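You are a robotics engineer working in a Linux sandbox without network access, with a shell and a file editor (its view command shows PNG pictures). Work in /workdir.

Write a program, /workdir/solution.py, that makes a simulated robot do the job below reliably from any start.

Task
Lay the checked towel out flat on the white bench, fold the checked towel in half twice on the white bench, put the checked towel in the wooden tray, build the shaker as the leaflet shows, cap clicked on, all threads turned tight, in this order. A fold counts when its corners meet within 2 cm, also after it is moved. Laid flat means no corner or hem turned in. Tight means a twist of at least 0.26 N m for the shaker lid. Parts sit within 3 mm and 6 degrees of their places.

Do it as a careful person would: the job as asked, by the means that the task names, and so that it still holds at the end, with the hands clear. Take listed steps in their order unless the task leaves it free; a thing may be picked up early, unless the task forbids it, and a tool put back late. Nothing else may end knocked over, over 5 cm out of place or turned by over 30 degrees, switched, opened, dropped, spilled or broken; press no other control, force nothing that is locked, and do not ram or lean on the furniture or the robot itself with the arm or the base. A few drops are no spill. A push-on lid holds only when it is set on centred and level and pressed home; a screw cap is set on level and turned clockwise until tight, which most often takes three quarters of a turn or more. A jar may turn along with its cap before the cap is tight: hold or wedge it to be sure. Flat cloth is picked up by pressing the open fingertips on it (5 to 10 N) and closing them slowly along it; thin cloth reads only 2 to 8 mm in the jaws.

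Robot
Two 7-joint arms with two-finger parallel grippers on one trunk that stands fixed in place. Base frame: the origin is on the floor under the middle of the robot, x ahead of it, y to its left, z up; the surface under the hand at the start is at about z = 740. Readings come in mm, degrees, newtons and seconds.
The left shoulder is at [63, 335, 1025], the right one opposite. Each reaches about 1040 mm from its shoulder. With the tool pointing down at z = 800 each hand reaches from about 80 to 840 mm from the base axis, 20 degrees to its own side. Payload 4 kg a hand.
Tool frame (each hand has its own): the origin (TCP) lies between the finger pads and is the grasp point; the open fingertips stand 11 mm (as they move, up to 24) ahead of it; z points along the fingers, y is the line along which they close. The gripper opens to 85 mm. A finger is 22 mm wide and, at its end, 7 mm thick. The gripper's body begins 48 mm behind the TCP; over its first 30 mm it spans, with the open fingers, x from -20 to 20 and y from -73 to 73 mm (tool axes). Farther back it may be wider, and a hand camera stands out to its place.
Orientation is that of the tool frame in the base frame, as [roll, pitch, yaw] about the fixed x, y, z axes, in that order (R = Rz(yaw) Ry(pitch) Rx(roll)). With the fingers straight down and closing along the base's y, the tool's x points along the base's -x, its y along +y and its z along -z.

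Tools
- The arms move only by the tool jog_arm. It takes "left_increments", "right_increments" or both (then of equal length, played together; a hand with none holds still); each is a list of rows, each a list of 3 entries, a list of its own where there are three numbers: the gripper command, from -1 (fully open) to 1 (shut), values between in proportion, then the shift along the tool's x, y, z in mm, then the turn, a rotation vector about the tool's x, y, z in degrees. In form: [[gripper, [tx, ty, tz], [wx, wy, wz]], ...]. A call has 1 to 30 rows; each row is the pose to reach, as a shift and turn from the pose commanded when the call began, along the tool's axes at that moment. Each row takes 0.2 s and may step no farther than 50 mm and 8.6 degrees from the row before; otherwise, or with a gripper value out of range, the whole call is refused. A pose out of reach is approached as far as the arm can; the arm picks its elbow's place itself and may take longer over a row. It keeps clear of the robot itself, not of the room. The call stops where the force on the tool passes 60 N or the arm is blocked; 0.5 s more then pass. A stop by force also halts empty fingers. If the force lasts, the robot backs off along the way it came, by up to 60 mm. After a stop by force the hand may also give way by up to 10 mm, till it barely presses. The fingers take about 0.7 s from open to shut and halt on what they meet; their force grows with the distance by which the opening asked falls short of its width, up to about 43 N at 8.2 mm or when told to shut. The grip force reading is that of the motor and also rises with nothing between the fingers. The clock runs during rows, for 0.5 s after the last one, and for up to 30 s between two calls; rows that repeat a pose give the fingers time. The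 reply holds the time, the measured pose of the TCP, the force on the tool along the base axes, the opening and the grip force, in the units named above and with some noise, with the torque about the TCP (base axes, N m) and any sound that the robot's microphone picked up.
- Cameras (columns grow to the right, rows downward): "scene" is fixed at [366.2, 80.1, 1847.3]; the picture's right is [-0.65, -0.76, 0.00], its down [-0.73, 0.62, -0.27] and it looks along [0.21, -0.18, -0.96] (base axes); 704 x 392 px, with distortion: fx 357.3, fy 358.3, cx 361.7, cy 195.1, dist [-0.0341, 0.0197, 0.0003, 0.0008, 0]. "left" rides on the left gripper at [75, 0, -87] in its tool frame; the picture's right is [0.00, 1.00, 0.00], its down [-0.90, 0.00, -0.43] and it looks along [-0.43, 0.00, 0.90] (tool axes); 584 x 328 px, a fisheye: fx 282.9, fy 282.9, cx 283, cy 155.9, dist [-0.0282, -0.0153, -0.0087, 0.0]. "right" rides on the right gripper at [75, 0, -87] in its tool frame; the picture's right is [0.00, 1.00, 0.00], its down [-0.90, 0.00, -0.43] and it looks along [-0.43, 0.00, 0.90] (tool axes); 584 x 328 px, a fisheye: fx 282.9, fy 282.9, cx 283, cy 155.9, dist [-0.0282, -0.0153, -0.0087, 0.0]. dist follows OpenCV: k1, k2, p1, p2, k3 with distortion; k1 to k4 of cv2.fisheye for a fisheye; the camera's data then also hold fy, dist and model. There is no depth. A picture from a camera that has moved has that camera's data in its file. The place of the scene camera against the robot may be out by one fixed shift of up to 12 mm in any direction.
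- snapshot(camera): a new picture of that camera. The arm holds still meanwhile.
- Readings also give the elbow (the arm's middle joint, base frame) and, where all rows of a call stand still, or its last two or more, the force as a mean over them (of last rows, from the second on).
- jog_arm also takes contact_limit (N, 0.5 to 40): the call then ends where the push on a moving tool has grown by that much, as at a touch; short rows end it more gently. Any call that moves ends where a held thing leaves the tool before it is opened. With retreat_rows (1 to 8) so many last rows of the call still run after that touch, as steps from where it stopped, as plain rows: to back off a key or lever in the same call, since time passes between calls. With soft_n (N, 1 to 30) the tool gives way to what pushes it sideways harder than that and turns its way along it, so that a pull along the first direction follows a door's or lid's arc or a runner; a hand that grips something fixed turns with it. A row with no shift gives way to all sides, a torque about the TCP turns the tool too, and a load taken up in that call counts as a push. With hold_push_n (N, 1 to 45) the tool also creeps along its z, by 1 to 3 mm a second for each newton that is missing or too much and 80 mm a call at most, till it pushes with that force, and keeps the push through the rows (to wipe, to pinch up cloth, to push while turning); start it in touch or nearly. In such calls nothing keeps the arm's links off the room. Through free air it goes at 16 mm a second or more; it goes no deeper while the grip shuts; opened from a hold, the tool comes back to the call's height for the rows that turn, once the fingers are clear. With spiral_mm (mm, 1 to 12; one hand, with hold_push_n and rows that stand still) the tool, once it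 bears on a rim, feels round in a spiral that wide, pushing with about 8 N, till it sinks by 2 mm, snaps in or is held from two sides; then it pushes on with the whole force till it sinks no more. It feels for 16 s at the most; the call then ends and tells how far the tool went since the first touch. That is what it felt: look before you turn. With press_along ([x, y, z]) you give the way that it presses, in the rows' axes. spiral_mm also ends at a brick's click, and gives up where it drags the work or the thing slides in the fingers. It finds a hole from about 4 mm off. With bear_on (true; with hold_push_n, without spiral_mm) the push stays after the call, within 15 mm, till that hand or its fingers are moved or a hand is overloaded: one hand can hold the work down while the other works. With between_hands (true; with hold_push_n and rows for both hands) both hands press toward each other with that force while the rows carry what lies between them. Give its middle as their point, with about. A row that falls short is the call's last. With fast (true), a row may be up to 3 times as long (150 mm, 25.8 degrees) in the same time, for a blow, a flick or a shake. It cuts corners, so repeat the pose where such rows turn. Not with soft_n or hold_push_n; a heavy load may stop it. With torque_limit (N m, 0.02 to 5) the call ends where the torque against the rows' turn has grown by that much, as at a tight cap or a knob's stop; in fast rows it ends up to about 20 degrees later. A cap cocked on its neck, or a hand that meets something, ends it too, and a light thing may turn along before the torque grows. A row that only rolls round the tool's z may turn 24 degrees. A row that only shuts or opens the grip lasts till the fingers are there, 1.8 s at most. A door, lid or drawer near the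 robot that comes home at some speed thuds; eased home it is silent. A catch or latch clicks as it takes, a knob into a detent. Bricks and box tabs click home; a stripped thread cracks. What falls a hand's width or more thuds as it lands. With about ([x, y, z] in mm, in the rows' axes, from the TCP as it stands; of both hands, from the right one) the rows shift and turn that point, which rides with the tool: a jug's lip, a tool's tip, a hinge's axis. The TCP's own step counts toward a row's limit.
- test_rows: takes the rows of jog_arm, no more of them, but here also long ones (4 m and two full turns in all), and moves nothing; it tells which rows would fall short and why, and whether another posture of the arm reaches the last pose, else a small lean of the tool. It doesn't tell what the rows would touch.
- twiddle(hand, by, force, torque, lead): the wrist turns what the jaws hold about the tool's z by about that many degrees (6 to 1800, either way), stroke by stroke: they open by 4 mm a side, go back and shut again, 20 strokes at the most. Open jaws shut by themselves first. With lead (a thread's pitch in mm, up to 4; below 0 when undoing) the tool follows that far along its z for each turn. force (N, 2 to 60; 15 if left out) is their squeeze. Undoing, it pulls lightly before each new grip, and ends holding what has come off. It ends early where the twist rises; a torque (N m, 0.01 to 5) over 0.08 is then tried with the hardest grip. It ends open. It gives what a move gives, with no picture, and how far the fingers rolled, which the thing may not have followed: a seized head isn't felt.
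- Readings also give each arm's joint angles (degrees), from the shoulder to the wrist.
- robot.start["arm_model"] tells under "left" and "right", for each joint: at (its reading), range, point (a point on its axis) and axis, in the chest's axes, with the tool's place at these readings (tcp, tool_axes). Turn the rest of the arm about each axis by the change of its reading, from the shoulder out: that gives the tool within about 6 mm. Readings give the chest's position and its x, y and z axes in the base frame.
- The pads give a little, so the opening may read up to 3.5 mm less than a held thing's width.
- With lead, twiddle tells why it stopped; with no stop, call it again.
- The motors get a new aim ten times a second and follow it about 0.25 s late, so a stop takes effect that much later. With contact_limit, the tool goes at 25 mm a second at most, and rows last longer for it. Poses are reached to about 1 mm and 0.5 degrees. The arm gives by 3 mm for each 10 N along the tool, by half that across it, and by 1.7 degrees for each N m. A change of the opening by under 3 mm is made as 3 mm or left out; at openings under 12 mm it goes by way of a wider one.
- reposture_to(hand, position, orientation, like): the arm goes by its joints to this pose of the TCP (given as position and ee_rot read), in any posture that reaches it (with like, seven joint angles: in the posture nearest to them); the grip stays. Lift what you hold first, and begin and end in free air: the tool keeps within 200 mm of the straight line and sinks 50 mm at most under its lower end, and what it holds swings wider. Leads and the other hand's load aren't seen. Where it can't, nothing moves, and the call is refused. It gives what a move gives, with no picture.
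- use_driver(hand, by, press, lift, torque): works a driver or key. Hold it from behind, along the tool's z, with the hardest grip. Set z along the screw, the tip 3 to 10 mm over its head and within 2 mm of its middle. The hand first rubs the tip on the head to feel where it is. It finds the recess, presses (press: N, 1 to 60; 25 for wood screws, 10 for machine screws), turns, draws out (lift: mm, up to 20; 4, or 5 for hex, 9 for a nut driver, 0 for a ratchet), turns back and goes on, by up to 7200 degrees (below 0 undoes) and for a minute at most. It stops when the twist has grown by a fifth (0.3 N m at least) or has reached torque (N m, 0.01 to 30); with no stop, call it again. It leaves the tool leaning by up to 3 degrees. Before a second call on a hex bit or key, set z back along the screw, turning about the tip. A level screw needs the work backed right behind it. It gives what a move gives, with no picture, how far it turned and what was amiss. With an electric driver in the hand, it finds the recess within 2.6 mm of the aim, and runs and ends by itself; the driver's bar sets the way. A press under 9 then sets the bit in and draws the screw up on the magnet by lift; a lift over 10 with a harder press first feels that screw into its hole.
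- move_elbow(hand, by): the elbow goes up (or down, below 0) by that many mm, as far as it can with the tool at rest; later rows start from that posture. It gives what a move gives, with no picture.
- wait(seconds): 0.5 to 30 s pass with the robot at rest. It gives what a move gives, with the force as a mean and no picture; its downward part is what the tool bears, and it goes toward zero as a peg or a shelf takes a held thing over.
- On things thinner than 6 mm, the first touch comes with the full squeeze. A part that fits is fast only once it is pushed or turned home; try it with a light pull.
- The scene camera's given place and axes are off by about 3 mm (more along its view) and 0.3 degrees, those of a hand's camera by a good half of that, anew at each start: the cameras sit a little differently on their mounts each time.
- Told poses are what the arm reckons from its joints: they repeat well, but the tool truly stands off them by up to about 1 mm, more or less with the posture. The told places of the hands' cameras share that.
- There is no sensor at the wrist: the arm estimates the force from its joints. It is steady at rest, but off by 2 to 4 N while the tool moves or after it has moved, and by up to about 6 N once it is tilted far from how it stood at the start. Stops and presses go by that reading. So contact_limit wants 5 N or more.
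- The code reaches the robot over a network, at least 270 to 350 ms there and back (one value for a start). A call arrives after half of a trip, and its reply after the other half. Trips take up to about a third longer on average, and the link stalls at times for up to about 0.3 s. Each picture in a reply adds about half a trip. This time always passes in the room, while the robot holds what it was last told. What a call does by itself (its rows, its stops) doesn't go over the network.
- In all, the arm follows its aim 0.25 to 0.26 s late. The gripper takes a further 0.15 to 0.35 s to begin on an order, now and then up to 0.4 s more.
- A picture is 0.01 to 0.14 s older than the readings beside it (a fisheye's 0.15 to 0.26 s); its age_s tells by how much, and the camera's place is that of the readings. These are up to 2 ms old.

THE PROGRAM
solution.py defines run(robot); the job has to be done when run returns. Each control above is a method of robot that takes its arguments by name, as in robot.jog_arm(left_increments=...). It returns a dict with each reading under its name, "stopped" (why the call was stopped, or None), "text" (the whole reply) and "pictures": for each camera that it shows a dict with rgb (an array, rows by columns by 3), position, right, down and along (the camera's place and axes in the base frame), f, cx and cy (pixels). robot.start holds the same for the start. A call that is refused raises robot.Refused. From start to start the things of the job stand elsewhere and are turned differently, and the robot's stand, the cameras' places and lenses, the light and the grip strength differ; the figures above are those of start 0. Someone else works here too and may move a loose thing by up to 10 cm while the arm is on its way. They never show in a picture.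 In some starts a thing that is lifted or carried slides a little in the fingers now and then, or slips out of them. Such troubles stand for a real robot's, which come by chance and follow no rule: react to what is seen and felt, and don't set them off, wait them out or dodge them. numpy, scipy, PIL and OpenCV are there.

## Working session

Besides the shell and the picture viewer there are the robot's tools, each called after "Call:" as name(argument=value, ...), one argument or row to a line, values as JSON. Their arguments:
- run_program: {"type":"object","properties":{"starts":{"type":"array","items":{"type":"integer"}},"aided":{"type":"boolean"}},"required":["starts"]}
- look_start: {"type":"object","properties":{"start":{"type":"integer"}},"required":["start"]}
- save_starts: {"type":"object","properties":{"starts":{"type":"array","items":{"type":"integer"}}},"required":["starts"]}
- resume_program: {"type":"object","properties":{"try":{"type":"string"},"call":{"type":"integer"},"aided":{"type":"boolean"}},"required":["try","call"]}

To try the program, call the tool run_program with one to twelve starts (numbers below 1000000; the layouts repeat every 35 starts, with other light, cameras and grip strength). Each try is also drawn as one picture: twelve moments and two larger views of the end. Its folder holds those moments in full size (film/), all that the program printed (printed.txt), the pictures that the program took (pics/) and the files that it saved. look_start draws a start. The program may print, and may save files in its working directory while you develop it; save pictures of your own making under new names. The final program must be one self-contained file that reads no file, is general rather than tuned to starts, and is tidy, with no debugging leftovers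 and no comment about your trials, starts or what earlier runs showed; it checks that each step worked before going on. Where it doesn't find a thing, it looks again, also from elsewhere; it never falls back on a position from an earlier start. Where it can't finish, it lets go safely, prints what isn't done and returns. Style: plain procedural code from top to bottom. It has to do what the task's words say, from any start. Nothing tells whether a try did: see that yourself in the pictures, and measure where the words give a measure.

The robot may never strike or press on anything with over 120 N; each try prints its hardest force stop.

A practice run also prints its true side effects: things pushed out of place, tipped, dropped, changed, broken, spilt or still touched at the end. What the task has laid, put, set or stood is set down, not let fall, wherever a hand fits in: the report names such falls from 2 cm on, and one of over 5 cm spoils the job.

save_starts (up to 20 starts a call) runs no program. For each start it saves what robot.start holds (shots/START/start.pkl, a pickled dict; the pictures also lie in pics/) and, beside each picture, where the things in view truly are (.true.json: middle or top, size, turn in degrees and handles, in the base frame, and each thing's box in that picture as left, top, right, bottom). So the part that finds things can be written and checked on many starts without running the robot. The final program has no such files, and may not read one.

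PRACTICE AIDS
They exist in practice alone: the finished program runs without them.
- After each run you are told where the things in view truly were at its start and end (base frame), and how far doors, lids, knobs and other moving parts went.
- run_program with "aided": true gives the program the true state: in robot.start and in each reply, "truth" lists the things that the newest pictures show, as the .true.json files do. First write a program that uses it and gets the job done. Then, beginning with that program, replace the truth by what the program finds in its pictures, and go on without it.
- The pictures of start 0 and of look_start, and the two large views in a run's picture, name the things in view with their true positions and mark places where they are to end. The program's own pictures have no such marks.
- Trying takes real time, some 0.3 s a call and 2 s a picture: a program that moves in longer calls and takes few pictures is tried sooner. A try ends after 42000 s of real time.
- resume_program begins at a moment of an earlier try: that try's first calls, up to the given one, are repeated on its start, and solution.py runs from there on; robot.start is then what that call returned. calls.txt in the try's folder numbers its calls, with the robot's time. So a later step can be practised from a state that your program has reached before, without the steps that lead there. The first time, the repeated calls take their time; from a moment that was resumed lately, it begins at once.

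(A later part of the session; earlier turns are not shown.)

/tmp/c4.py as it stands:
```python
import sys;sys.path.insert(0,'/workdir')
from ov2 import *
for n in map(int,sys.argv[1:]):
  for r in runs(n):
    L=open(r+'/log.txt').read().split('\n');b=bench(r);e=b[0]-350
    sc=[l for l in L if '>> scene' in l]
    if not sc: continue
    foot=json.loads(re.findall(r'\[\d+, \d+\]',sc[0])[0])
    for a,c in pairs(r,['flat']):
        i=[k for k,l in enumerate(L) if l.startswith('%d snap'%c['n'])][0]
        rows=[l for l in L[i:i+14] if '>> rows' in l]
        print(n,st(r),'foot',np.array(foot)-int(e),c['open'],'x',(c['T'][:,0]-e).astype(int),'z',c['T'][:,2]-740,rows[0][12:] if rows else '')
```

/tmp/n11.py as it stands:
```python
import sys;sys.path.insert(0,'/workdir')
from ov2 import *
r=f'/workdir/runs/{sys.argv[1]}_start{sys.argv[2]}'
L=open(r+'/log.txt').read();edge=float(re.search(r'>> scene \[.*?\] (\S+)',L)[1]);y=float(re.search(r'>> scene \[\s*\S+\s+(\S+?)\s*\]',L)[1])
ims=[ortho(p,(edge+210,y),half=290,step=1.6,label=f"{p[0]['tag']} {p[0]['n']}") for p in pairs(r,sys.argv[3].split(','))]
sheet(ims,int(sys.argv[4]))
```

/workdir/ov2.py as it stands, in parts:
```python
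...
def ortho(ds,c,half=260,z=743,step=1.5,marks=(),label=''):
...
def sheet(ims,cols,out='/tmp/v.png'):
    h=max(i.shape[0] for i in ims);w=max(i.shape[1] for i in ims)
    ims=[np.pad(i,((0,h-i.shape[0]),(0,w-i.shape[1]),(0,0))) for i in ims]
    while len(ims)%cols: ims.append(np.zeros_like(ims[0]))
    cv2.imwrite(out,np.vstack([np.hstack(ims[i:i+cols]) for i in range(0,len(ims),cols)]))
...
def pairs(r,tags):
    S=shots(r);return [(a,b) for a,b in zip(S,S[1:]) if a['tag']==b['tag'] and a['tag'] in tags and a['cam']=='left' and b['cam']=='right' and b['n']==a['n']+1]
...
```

```bash
cd /workdir; python3 /tmp/n11.py 044 1102 l1,flat 3; cp /tmp/v.png /tmp/v1.png; cat ov2.py ld.py
```

```text
from ld import *
def ortho(ds,c,half=260,z=743,step=1.5,marks=(),label=''):
    pts=m.grid(c,half,z,step);ims=[];ws=[]
    for d in ds:
        p=pic(d);im=m.sample(p,pts);dist=np.linalg.norm(pts[...,:2]-p['position'][:2],axis=-1)
        ims.append(np.nan_to_num(im));ws.append(np.isfinite(im).all(-1)/(1+(dist/100)**8))
    ws=np.array(ws)+1e-12;im=(np.array(ims)*ws[...,None]).sum(0)/ws.sum(0)[...,None]
    im=np.ascontiguousarray(np.uint8(np.clip(im*220,0,255))[::-1,::-1,::-1]);n=im.shape[0]
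    px=lambda q:(int(round(n-1-(q[1]-c[1]+half)/step)),int(round(n-1-(q[0]-c[0]+half)/step)))
    d=ds[-1]
    if 'T' in d:
        for q,t in zip(d['T'],'ABCD'): cv2.circle(im,px(q),3,(0,0,255),-1);cv2.putText(im,t,px(q),0,0.45,(0,0,255),1)
    for q,col in marks: cv2.drawMarker(im,px(q),col,cv2.MARKER_CROSS,8,1)
    cv2.putText(im,label,(2,12),0,0.45,(255,0,255),1)
    return im
def sheet(ims,cols,out='/tmp/v.png'):
    h=max(i.shape[0] for i in ims);w=max(i.shape[1] for i in ims)
    ims=[np.pad(i,((0,h-i.shape[0]),(0,w-i.shape[1]),(0,0))) for i in ims]
    while len(ims)%cols: ims.append(np.zeros_like(ims[0]))
    cv2.imwrite(out,np.vstack([np.hstack(ims[i:i+cols]) for i in range(0,len(ims),cols)]))
def runs(n): return sorted(glob.glob(f'/workdir/runs/{n:03d}_start*'),key=lambda r:int(r.split('start')[-1]))
def st(r): return int(r.split('start')[-1])
def bench(r): return np.array(truth(st(r)%35)['white bench']['top'][:2])
def pairs(r,tags):
    S=shots(r);return [(a,b) for a,b in zip(S,S[1:]) if a['tag']==b['tag'] and a['tag'] in tags and a['cam']=='left' and b['cam']=='right' and b['n']==a['n']+1]
def oldpair(r,tag):
    import ds
    I=ds.items(r);k=[i for i,d in enumerate(I) if d['tag']==tag]
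    return (I[k[0]-1],I[k[0]]) if k else None
import sys,os,importlib.util,glob,re,json,warnings,numpy as np,cv2
sys.path.insert(0,'/workdir');warnings.simplefilter('ignore')
from lib0 import loadpic,truth
from mont import mont
m=type(sys)('m')
exec(''.join(open('/workdir/src/'+f).read() for f in('a_motion.py','b_eyes.py','c_towel.py','d_shaker.py')),m.__dict__)
m.log=lambda *a:None;m.mark=lambda t:None
def shots(run):
    fs=sorted(glob.glob(run+'/pics/*.png'))[3:];out=[]
    for l in open(run+'/log.txt'):
        k=re.match(r'(\d+) snap (\w+) (\S+) (.*)',l)
        if k:
            if len(out)>=len(fs): break
            out.append(dict(f=fs[len(out)],n=int(k[1]),cam=k[2],gap=float(k[3]),tag=k[4].strip(),at={},run=run))
        k=re.match(r'\s+TW .* (\[\[.*\]\]) (\S+) (\S+)',l)
        if k: out[-1].update(T=np.array(json.loads(k[1])),open=float(k[2]),top=float(k[3]))
        k=re.match(r'\s+AT (\w+) (\[.*?\]) (\S+) (\S+) (\[.*?\])',l)
        if k: out[-1]['at'][k[1]]=(np.array(json.loads(k[2])),float(k[3]),float(k[4]),json.loads(k[5]))
        k=re.match(r'\s+TR (\[.*?\]) (\S+)',l)
        if k: out[-1]['tray']=(np.array(json.loads(k[1])),float(k[2]))
    return out
def pic(d): return m.prepared(loadpic(d['f']),d['gap'])
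def tagged(run,tag): return [d for d in shots(run) if d['tag']==tag]
```

View /tmp/v1.png

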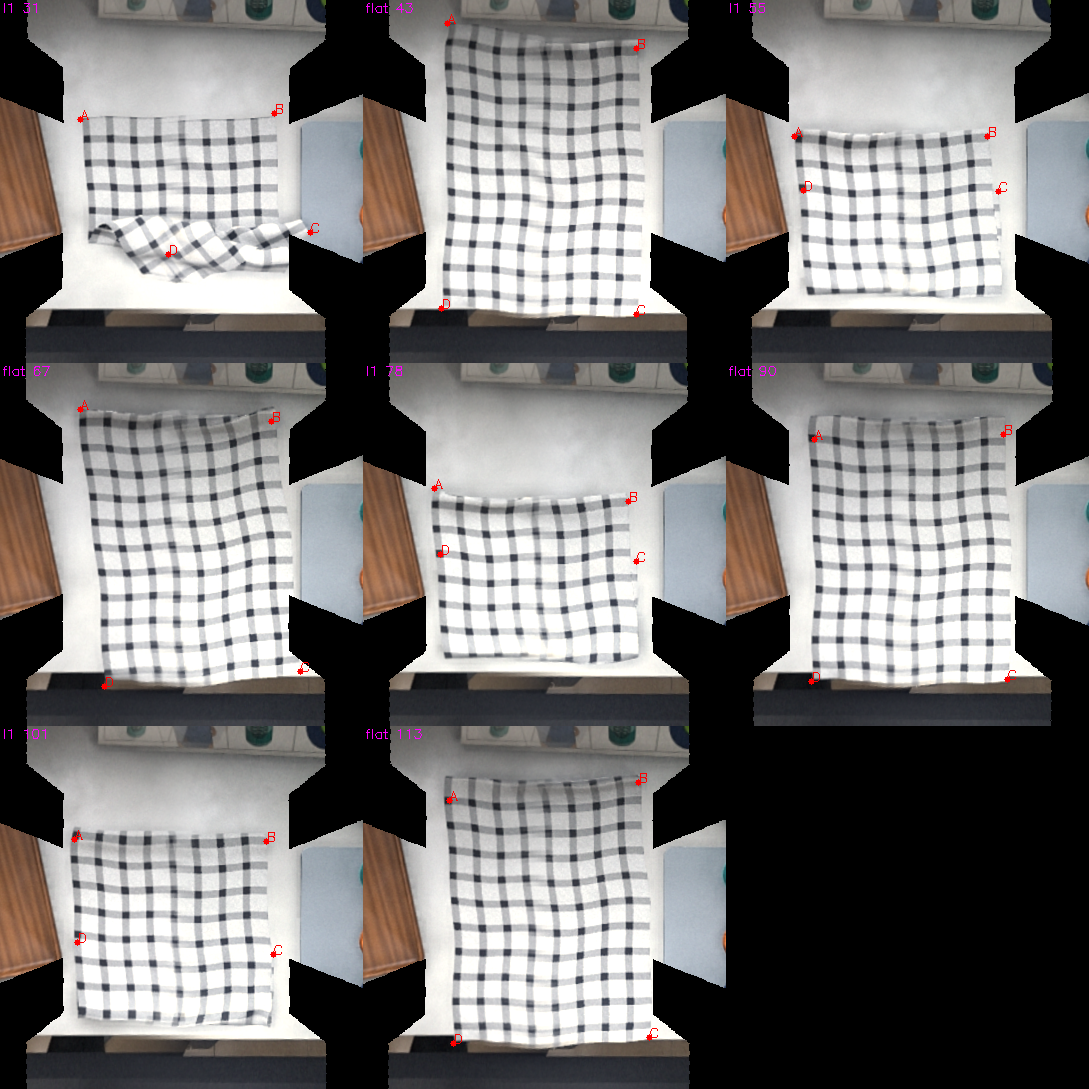

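```bash
cd /workdir; cat > /tmp/p1.py <<'E'
import sys;sys.path.insert(0,'/workdir')
from ov2 import *
ims=[]
for spec in sys.argv[1].split(','):
    n,s=spec.split(':')
    r=f'/workdir/runs/{n}_start{s}'
    P=pairs(r,['flat'])[0]
    T=P[0]['T'];c=(T[0]+T[1])[:2]/2
    im=ortho(P,c-[20,0],half=190,step=0.7,label=spec)
    h=im.shape[0]
    im=im[h//2-100:h//2+80].copy();cv2.putText(im,spec,(2,12),0,0.45,(255,0,255),1)
    ims.append(im)
sheet(ims,2)
E
python3 /tmp/p1.py 044:1094,044:1088,043:1062,043:1055,041:23,041:28,040:1015,040:1040,044:1102,044:1115,044:1087,041:9
```

```text
(no output)
```

View /tmp/v.png

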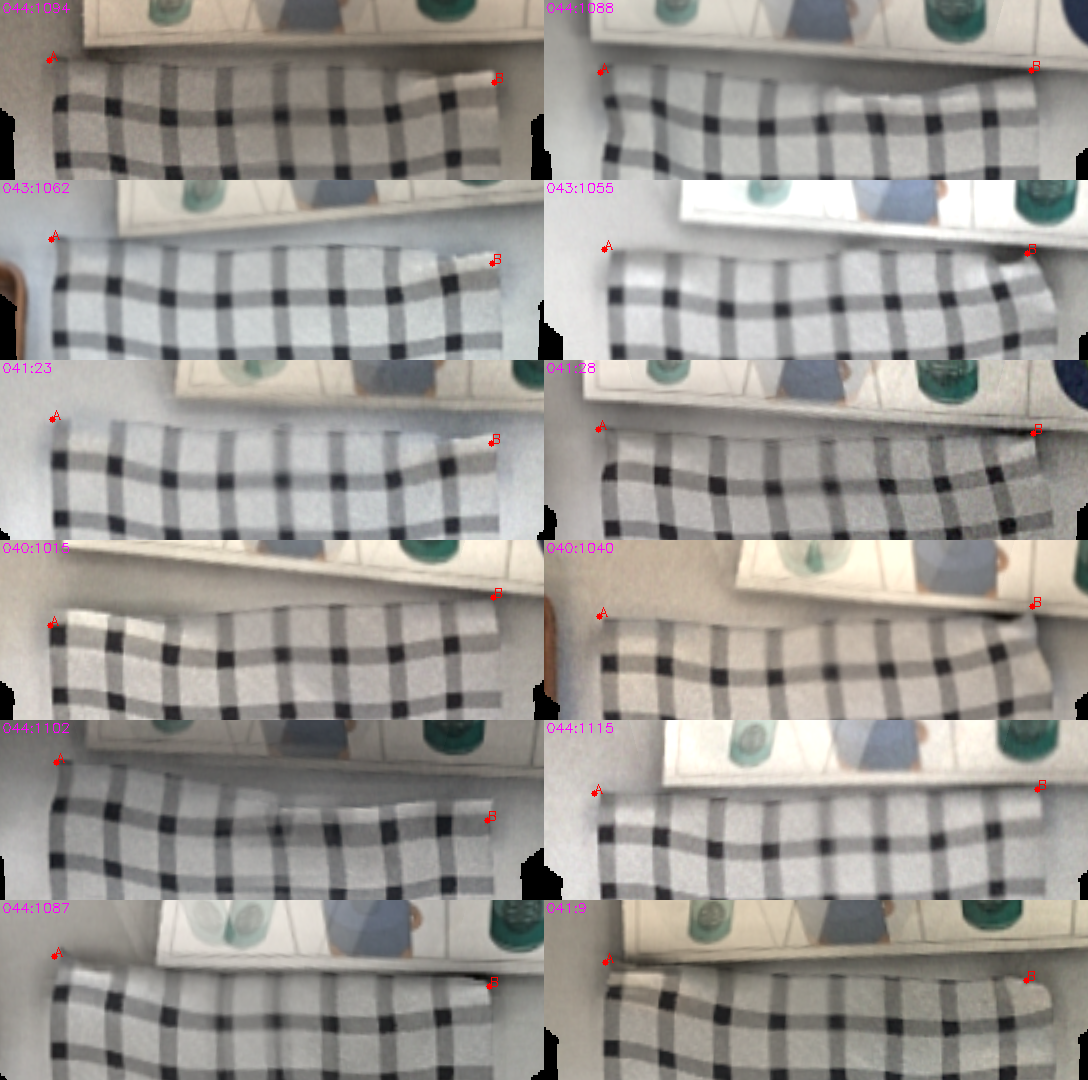

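```bash
cd /workdir; grep -n -A22 "^def drape" final_035.py | tail -14; grep -n -B2 -A22 "def lift2" t17.py t21.py | head -90; grep -n "drape" runs/044_start1094/log.txt | cut -c1-200; sed -n '/flat/,+0p' runs/044_start1094/log.txt | head
```

```text
813-    span = 7 * PITCH + holds["left"][1] - holds["right"][1]
814-    span = np.clip(np.linalg.norm(tip("left") - tip("right")), span - 8, span + 1)
815-    sides = {"left": y + span / 2, "right": y - span / 2}
816-    to = lambda x, z, way: {hand: np.array([x, sides[hand], z]) + way * (holds[hand][0] - 14) for hand in HANDS}
817-    sweep(to(edge - 25, TOP + 445, UP), 22, 0.8, {"left": -90, "right": 90})
818-    sweep(to(edge - 20, TOP + 260, UP), 6)
819-    sweep(to(far - 32, TOP + 25, heading(0)), 22)
820-    sweep(to(far - 32, TOP + 8, heading(0)), 2)
821-    play({hand: [here(hand, 14, (x, 0, 0)) for x in (0, 0, 5.5, 11, 16.5, 22)]
822-          + [here(hand, 30, (22 - 17 * s, 0, 70 * s)) for s in (0.25, 0.5, 0.75, 1)] for hand in HANDS})
823-
824-
825-def row_counts(cells, rows):
826-    return np.array([sum((row, column) in cells for column in range(8)) for row in range(rows)])
202:44 t 120.6 l [256.8, -48.0, 1209.7] [-180, 0, -90] F [0.2, -0.4, 0.0] gap 2.3 31.2 q [65, 17, 4, 55, -1, 107, 28] el [119, 218, 1426] drape/sweep 
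203:44 t 120.6 r [255.1, -333.0, 1207.8] [180, 0, 90] F [0.4, 0.4, 0.1] gap 2.3 31.1 q [8, -15, 6, 89, 1, 106, 88] el [-48, -351, 1431] drape/sweep 
204:45 t 123.3 l [260.0, -49.5, 1022.7] [180, 0, -90] F [-0.4, -1.8, -0.1] gap 2.3 30.4 q [65, 18, 4, 89, -1, 73, 29] el [120, 215, 1425] drape/sweep 
205:45 t 123.3 r [260.4, -332.4, 1023.7] [-180, 0, 90] F [-0.7, -0.3, 1.3] gap 2.3 30.2 q [8, -14, 7, 122, 2, 71, 88] el [-36, -349, 1434] drape/sweep 
206:46 t 129.2 l [677.8, -49.8, 788.4] [-178, -1, -90] F [-0.9, -3.4, 1.1] gap 2.3 31.2 q [33, 74, 6, 25, -6, 80, 60] el [403, 117, 1143] drape/sweep 
207:46 t 129.2 r [679.4, -332.1, 788.9] [180, 0, 90] F [-0.5, 0.0, -0.4] gap 2.3 30.4 q [3, 56, 6, 65, -6, 59, 94] el [409, -319, 1260] drape/sweep 
208:47 t 131.1 l [678.9, -49.2, 772.0] [-178, -1, -90] F [-0.4, -1.7, 0.2] gap 2.3 31.3 q [33, 75, 6, 26, -6, 78, 60] el [405, 116, 1136] drape/sweep 
209:47 t 131.1 r [679.6, -331.8, 772.5] [-180, 0, 90] F [-0.6, 0.4, 1.7] gap 2.3 30.8 q [2, 58, 6, 65, -6, 58, 94] el [415, -320, 1250] drape/sweep 
210:48 t 134.4 l [683.7, -49.7, 841.6] [-178, -1, -90] F [0.3, -1.0, -0.2] gap 30.4 0.1 q [32, 75, 8, 12, -8, 91, 60] el [407, 120, 1135] lay_flat/drape 
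211:48 t 134.4 r [683.2, -332.4, 842.0] [-180, 0, 90] F [0.0, 0.0, -0.4] gap 30.4 0.1 q [3, 53, 7, 61, -6, 67, 94] el [397, -319, 1277] lay_flat/drape 
    >> STEP laying the towel flat 0.0
48 t 134.4 l [683.7, -49.7, 841.6] [-178, -1, -90] F [0.3, -1.0, -0.2] gap 30.4 0.1 q [32, 75, 8, 12, -8, 91, 60] el [407, 120, 1135] lay_flat/drape 
48 t 134.4 r [683.2, -332.4, 842.0] [-180, 0, 90] F [0.0, 0.0, -0.4] gap 30.4 0.1 q [3, 53, 7, 61, -6, 67, 94] el [397, -319, 1277] lay_flat/drape 
50 snap left 84.8 flat
   TW flat 50 [[715, -33, 747], [700, -345, 741], [267, -363, 738], [263, -47, 731]] 1.0 759.0
51 snap right 84.8 flat
   TW flat 51 [[715, -33, 747], [700, -345, 741], [267, -363, 738], [263, -47, 731]] 1.0 759.0
```

```bash
cd /workdir; grep -n "un=\|un)\|un,\| un " t17.py t18.py t19.py t20.py t21.py c3.py c4.py | head -20; grep -n -A24 "^def lift_two\|^def second_lift\|^def hem_lift\|^def lay2\|^def drape" t21.py c4.py old_solution_029.py | head -120; ls runs | cut -c1-3 | uniq -c | tr '\n' ' '
```

```text
t17.py:98:    V = lambda near, far, sc, ni, h, over, lean, wipe, in2, z, sx: dict(hem=(20, 46), un=0, hem0=310 if near == 'left' else 350, near=near, far=far, sc=sc, ni=ni, h=h, over=over, lean=lean, wipe=wipe, in2=in2, z=z, sx=sx)
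t18.py:145:    V = lambda sc, bite, dy, h, over, lean, in2, th2, z, sx: dict(hem=(20, 46), un=0, hang=28, sc=sc, bite=bite, dy=dy, h=h, over=over, ox=0, lean=lean, in2=in2, th2=th2, z=z, sx=sx)
t19.py:158:    V = lambda sc, bite, dy, h, lean, rel, sp, z, sx: dict(hem=(20, 46), un=0, hang=28, sc=sc, inl=sc[1] - 12, zr=760, bite=bite, dy=dy, h=h, over=2, lean=lean, rel=rel, sp=sp, z=z, sx=sx)
t20.py:227:    V = lambda bite, h, lean, over, wipe, press, pin, up, how, hem2, back, L, b, gy: dict(hem=(20, 46), un=0, hang=28, sc=S1, inl=22, zl=758, leanl=15, bite=bite, h=h, lean=lean, over=over, wipe=wipe, press=press, pin=pin, up=up, how=how, hem2=hem2, back=back, L=L, b=b, gy=gy)
t21.py:218:    V = lambda rel, sw, lean, z, pull, over, taut, skew, ex, rin, sx, L, b, tz: dict(ex=ex, rin=rin, hem=(20, 46), un=0, hang=28, sc=S1, inl=24, bite=27, back=85, rel=rel, sw=sw, lean=lean, z=z, pull=pull, over=over, taut=taut, skew=skew, sx=sx, L=L, b=b, tz=tz)
      1 003       1 004       1 005       4 006       4 007       7 009       4 010       7 011       6 012       6 013       7 014       1 015       1 016       1 017      12 018       5 019      12 020       4 021      10 022      12 023      12 024      12 025      12 026      10 027      12 028      12 029      12 030      12 031      12 032      12 033      12 034      12 035      12 037       1 038      12 039      12 040      12 041       2 042      12 043      12 044 
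```

```bash
cd /workdir; grep -n "\['un'\]" *.py | head; grep -n -B22 -A10 "\['un'\]" c4.py c3.py | head -120; grep -n -B12 -A6 "16.5, 22\|5.5, 11" old_solution_029.py | head -60
```

```text
c3.py:162:    if v['un']:
c3.py:163:        unpinch(H, np.array([1, 0, 0.]), v['un'])
c4.py:162:    if v['un']:
c4.py:163:        unpinch(H, np.array([1, 0, 0.]), v['un'])
old_solution_029.py:483:    if v['un']:
old_solution_029.py:484:        unpinch(H, np.array([1, 0, 0.]), v['un'])
c4.py-140-    lf = tru('shaker leaflet', S['shot']); d = math.radians(lf['yaw'] + 90)
c4.py-141-    foot = min(lf['centre'][0] - 96.5 / math.cos(d) - math.tan(d) * (o[1] - 315 + y - lf['centre'][1]) for y in (-156, 156))
c4.py-142-    edge = o[0] - 350; far = min(foot - 6, edge + 465); log('   >> foot', foot - o[0], 'far', far - o[0])
c4.py-143-    o = A + [333, 167]
c4.py-144-    take({'left': (o + [-97, -186], -90, Z0), 'right': (o + [-60, -466], 90, Z0)}, (50, 58, 66))
c4.py-145-    yl = o[1] - 186; yr = o[1] - 462
c4.py-146-    sweep({'left': straight([o[0] - 130, yl, 1030]), 'right': straight([o[0] - 130, yr, 1065])}, 12)
c4.py-147-    sweep({'left': straight([o[0] + 30, yl, 1010]), 'right': straight([o[0] + 30, yr, 1045])}, 7)
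c4.py-148-    sweep({'left': trail([o[0] - 225, yl, 775]), 'right': trail([o[0] - 260, yr, 800])}, 14)
c4.py-149-    let_go(H, 45, 80)
c4.py-150-    A, B, C, D = look(o + [-150, -325], 'l1')
c4.py-151-    w = unit(A - B); u = -np.array([w[1], -w[0]])
c4.py-152-    i, g = v['hem']
c4.py-153-    take({'left': (A + u * i - w * 12, yaw_for(u, -90), Z0), 'right': (B + u * i + w * 12, yaw_for(u, 90), Z0)}, (g, g + 6, g + 12))
c4.py-154-    tw('l2 pinched', 'right')
c4.py-155-    d = min(288, np.linalg.norm(tip('left') - tip('right')))
c4.py-156-    ys = (o[1] - 315 + d / 2, o[1] - 315 - d / 2)
c4.py-157-    to = lambda how, x, z, *a: {h: how([x, y, z], *a) for h, y in zip(H, ys)}
c4.py-158-    sweep(to(trail, edge - 25, 1185, 0.8), 22, {'left': -90, 'right': 90})
c4.py-159-    sweep(to(straight, edge - 20, 1000), 6)
c4.py-160-    sweep(to(trail, far - i - 12, 765, 1.0), 22)
c4.py-161-    sweep(to(straight, far - i - 12, 748), 2)
c4.py:162:    if v['un']:
c4.py:163:        unpinch(H, np.array([1, 0, 0.]), v['un'])
c4.py-164-    else:
c4.py-165-        play({h: [(pos(h), rot(h), 14)] * 2 + line(pos(h), rot(h), pos(h) + [22, 0, 0], rot(h), 14, n=4) + line(pos(h) + [22, 0, 0], rot(h), pos(h) + [5, 0, 70], rot(h), 30, n=4) for h in H})
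c4.py-166-    T = look(o + [-130, -315], 'flat')
c4.py-167-    if tru('checked towel', S['shot'])['lies_open'] < 0.9: raise RuntimeError('not flat')
c4.py-168-    return T, edge
c4.py-169-
c4.py-170-
c4.py-171-def fold1(o, v, T, edge):
c4.py-172-    L = lattice(S['pics'], 742); I = np.array(list(L))
c4.py-173-    i1 = max(i for i in I[:, 0] if (I[:, 0] == i).sum() >= 4); j1 = max(j for j in I[:, 1] if (I[:, 1] == j).sum() >= 5)
--
c3.py-140-    lf = tru('shaker leaflet', S['shot']); d = math.radians(lf['yaw'] + 90)
c3.py-141-    foot = min(lf['centre'][0] - 96.5 / math.cos(d) - math.tan(d) * (o[1] - 315 + y - lf['centre'][1]) for y in (-156, 156))
c3.py-142-    edge = o[0] - 350; far = min(foot - 6, edge + 465); log('   >> foot', foot - o[0], 'far', far - o[0])
c3.py-143-    o = A + [333, 167]
c3.py-144-    take({'left': (o + [-97, -186], -90, Z0), 'right': (o + [-60, -466], 90, Z0)}, (50, 58, 66))
c3.py-145-    yl = o[1] - 186; yr = o[1] - 462
c3.py-146-    sweep({'left': straight([o[0] - 130, yl, 1030]), 'right': straight([o[0] - 130, yr, 1065])}, 12)
c3.py-147-    sweep({'left': straight([o[0] + 30, yl, 1010]), 'right': straight([o[0] + 30, yr, 1045])}, 7)
c3.py-148-    sweep({'left': trail([o[0] - 225, yl, 775]), 'right': trail([o[0] - 260, yr, 800])}, 14)
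c3.py-149-    let_go(H, 45, 80)
c3.py-150-    A, B, C, D = look(o + [-150, -325], 'l1')
c3.py-151-    w = unit(A - B); u = -np.array([w[1], -w[0]])
c3.py-152-    i, g = v['hem']
c3.py-153-    take({'left': (A + u * i - w * 12, yaw_for(u, -90), Z0), 'right': (B + u * i + w * 12, yaw_for(u, 90), Z0)}, (g, g + 6, g + 12))
c3.py-154-    tw('l2 pinched', 'right')
c3.py-155-    d = min(288, np.linalg.norm(tip('left') - tip('right')))
c3.py-156-    ys = (o[1] - 315 + d / 2, o[1] - 315 - d / 2)
c3.py-157-    to = lambda how, x, z, *a: {h: how([x, y, z], *a) for h, y in zip(H, ys)}
c3.py-158-    sweep(to(trail, edge - 25, 1185, 0.8), 22, {'left': -90, 'right': 90})
c3.py-159-    sweep(to(straight, edge - 20, 1000), 6)
c3.py-160-    sweep(to(trail, far - i - 12, 765, 1.0), 22)
c3.py-161-    sweep(to(straight, far - i - 12, 748), 2)
c3.py:162:    if v['un']:
c3.py:163:        unpinch(H, np.array([1, 0, 0.]), v['un'])
c3.py-164-    else:
c3.py-165-        play({h: [(pos(h), rot(h), 14)] * 2 + line(pos(h), rot(h), pos(h) + [22, 0, 0], rot(h), 14, n=4) + line(pos(h) + [22, 0, 0], rot(h), pos(h) + [5, 0, 70], rot(h), 30, n=4) for h in H})
c3.py-166-    T = look(o + [-130, -315], 'flat')
c3.py-167-    if tru('checked towel', S['shot'])['lies_open'] < 0.9: raise RuntimeError('not flat')
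c3.py-168-    return T, edge
c3.py-169-
c3.py-170-
c3.py-171-def fold1(o, v, T, edge):
c3.py-172-    L = lattice(S['pics'], 742); I = np.array(list(L))
c3.py-173-    i1 = max(i for i in I[:, 0] if (I[:, 0] == i).sum() >= 4); j1 = max(j for j in I[:, 1] if (I[:, 1] == j).sum() >= 5)
```

```bash
cd /workdir; for r in runs/023_start* runs/024_start* runs/025_start* runs/026_start* runs/028_start*; do echo -n "$r: "; grep -m1 -i "flat" $r/log.txt | cut -c1-160; done | head -64
```

```text
runs/023_start0:    TW flat 29 [[785, 49, 741], [786, -258, 741], [334, -272, 741], [331, 42, 745]] 1.0 752.0
runs/023_start1:    TW flat 29 [[809, 48, 741], [807, -259, 743], [366, -268, 723], [359, 45, 726]] 0.98 753.0
runs/023_start11:    TW flat 29 [[715, -55, 770], [733, -350, 741], [278, -369, 741], [274, -53, 741]] 1.0 770.0
runs/023_start12:    TW flat 29 [[743, 39, 741], [735, -254, 742], [310, -271, 708], [318, 41, 701]] 0.95 753.0
runs/023_start16:    TW flat 30 [[764, -8, 741], [762, -308, 741], [316, -325, 729], [312, -10, 729]] 1.0 751.0
runs/023_start2:    TW flat 29 [[854, -52, 742], [845, -358, 741], [398, -370, 741], [398, -55, 747]] 1.0 755.0
runs/023_start20:    TW flat 29 [[656, -5, 746], [646, -301, 743], [210, -310, 716], [211, 6, 724]] 0.97 753.0
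runs/023_start24:    TW flat 31 [[715, -3, 752], [697, -308, 741], [263, -313, 728], [267, 2, 731]] 1.0 758.0
runs/023_start27:    TW flat 29 [[843, 101, 741], [826, -202, 741], [389, -219, 741], [387, 96, 741]] 1.0 756.0
runs/023_start5:    TW flat 32 [[851, -9, 750], [836, -313, 742], [384, -304, 741], [398, 11, 741]] 1.0 750.0
runs/023_start7:    TW flat 31 [[774, 46, 741], [778, -251, 749], [336, -288, 744], [318, 27, 741]] 1.0 758.0
runs/023_start9:    TW flat 31 [[704, -46, 741], [712, -358, 741], [261, -375, 727], [259, -62, 717]] 0.99 748.0
runs/024_start0:    TW flat 29 [[785, 52, 744], [789, -261, 747], [339, -279, 741], [331, 37, 741]] 1.0 755.0
runs/024_start1:    TW flat 29 [[810, 51, 741], [803, -258, 741], [364, -273, 730], [365, 42, 722]] 1.0 757.0
runs/024_start11:    TW flat 30 [[721, -51, 760], [728, -353, 741], [270, -360, 741], [276, -44, 741]] 1.0 760.0
runs/024_start12:    TW flat 29 [[749, 54, 746], [754, -257, 741], [312, -271, 717], [317, 43, 707]] 0.97 748.0
runs/024_start17:    TW flat 29 [[686, -59, 746], [676, -354, 741], [229, -365, 741], [233, -49, 741]] 1.0 754.0
runs/024_start2:    TW flat 29 [[850, -54, 749], [835, -362, 741], [395, -367, 741], [397, -52, 741]] 1.0 759.0
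runs/024_start20:    TW flat 29 [[658, -5, 745], [652, -308, 741], [208, -316, 721], [210, -1, 723]] 0.98 750.0
runs/024_start24:    TW flat 31 [[718, -6, 741], [695, -309, 741], [266, -320, 727], [264, -7, 738]] 0.99 758.0
runs/024_start27:    TW flat 29 [[843, 99, 741], [829, -207, 741], [389, -219, 741], [388, 95, 743]] 1.0 757.0
runs/024_start5:    TW flat 32 [[835, -13, 741], [830, -299, 743], [389, -329, 741], [378, -16, 741]] 1.0 755.0
runs/024_start7:    TW flat 31 [[770, 48, 744], [772, -243, 748], [329, -278, 741], [320, 36, 741]] 1.0 757.0
runs/024_start9:    TW flat 30 [[701, -48, 744], [702, -359, 741], [261, -366, 714], [262, -51, 715]] 0.97 750.0
runs/025_start0:    TW flat 29 [[807, 33, 748], [790, -246, 747], [344, -255, 741], [366, 60, 741]] 0.96 761.0
runs/025_start1:    TW flat 29 [[809, 47, 741], [810, -253, 747], [365, -277, 730], [358, 38, 727]] 0.99 756.0
runs/025_start11:    TW flat 29 [[714, -74, 758], [722, -350, 742], [269, -362, 741], [269, -47, 738]] 1.0 759.0
runs/025_start12:    TW flat 30 [[744, 54, 741], [753, -257, 741], [310, -277, 718], [320, 37, 704]] 0.98 750.0
runs/025_start14:    TW flat 29 [[761, 42, 743], [733, -259, 741], [301, -243, 741], [329, 68, 741]] 1.0 760.0
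runs/025_start17:    TW flat 29 [[684, -60, 741], [677, -355, 741], [229, -371, 741], [229, -56, 741]] 1.0 752.0
runs/025_start2:    TW flat 30 [[839, -58, 741], [847, -355, 741], [399, -311, 741], [447, 1, 741]] 0.96 768.0
runs/025_start20:    TW flat 29 [[659, 3, 741], [657, -310, 747], [212, -324, 730], [210, -10, 723]] 1.0 756.0
runs/025_start24:    TW flat 30 [[715, -10, 745], [702, -304, 741], [260, -317, 726], [263, -1, 729]] 0.99 752.0
runs/025_start27:    TW flat 29 [[846, 99, 741], [843, -210, 741], [386, -214, 741], [388, 101, 741]] 1.0 748.0
runs/025_start7:    TW flat 30 [[772, 46, 741], [772, -259, 741], [321, -276, 741], [318, 38, 736]] 1.0 749.0
runs/025_start9:    TW flat 30 [[703, -50, 741], [688, -360, 741], [260, -374, 721], [262, -59, 713]] 0.98 758.0
runs/026_start0:    TW flat 29 [[805, 34, 751], [788, -252, 751], [344, -272, 741], [351, 43, 741]] 1.0 758.0
runs/026_start1:    TW flat 30 [[810, 43, 741], [803, -254, 742], [362, -274, 727], [361, 41, 725]] 1.0 755.0
runs/026_start11:    TW flat 29 [[726, -54, 759], [731, -350, 741], [274, -360, 741], [278, -45, 741]] 1.0 759.0
runs/026_start12:    TW flat 29 [[742, 41, 741], [739, -248, 749], [320, -275, 706], [317, 39, 703]] 0.94 756.0
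runs/026_start14:    TW flat 29 [[748, 48, 741], [731, -254, 741], [296, -275, 741], [292, 40, 745]] 1.0 757.0
runs/026_start17:    TW flat 29 [[683, -50, 744], [681, -358, 742], [228, -368, 741], [227, -53, 741]] 1.0 750.0
runs/026_start2:    TW flat 29 [[846, -50, 741], [840, -359, 741], [388, -363, 741], [390, -48, 741]] 1.0 752.0
runs/026_start20:    TW flat 30 [[657, -10, 741], [648, -306, 741], [209, -319, 722], [210, -4, 722]] 0.99 753.0
runs/026_start24:    TW flat 30 [[704, -11, 741], [704, -303, 741], [260, -310, 729], [266, 3, 736]] 0.99 758.0
runs/026_start27:    TW flat 30 [[847, 94, 741], [847, -208, 749], [396, -225, 741], [391, 91, 741]] 1.0 759.0
runs/026_start7:    TW flat 31 [[768, 45, 741], [771, -250, 769], [334, -252, 741], [353, 62, 744]] 0.97 769.0
runs/026_start9:    TW flat 30 [[701, -47, 745], [706, -357, 741], [258, -372, 722], [258, -59, 717]] 0.98 749.0
runs/028_start0:    TW flat 29 [[789, 54, 745], [791, -258, 741], [337, -263, 741], [338, 51, 741]] 1.0 751.0
runs/028_start1:    TW flat 29 [[812, 43, 741], [805, -255, 741], [360, -268, 728], [361, 47, 727]] 0.99 753.0
runs/028_start11:    TW flat 29 [[732, -55, 750], [731, -361, 741], [278, -365, 741], [281, -50, 741]] 1.0 755.0
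runs/028_start12:    TW flat 29 [[742, 50, 741], [750, -255, 741], [313, -284, 716], [323, 30, 701]] 0.96 752.0
runs/028_start14:    TW flat 29 [[750, 49, 748], [757, -254, 748], [310, -284, 748], [299, 30, 741]] 1.0 756.0
runs/028_start16:    TW flat 29 [[762, 2, 744], [757, -308, 743], [317, -326, 735], [309, -14, 737]] 1.0 759.0
runs/028_start17:    TW flat 29 [[685, -49, 747], [682, -358, 741], [232, -367, 741], [233, -52, 741]] 1.0 753.0
runs/028_start20:    TW flat 29 [[654, 4, 744], [659, -309, 741], [212, -323, 727], [208, -9, 722]] 1.0 751.0
runs/028_start22:    TW flat 30 [[819, 13, 741], [778, -275, 741], [354, -270, 741], [381, 45, 741]] 0.99 760.0
runs/028_start24:    TW flat 33 [[716, -7, 741], [710, -312, 741], [272, -338, 740], [262, -22, 729]] 1.0 756.0
runs/028_start27:    TW flat 30 [[844, 97, 741], [842, -210, 746], [393, -224, 741], [389, 92, 741]] 1.0 755.0
runs/028_start9:    TW flat 30 [[702, -60, 741], [700, -357, 741], [263, -381, 723], [267, -67, 710]] 0.97 754.0
```

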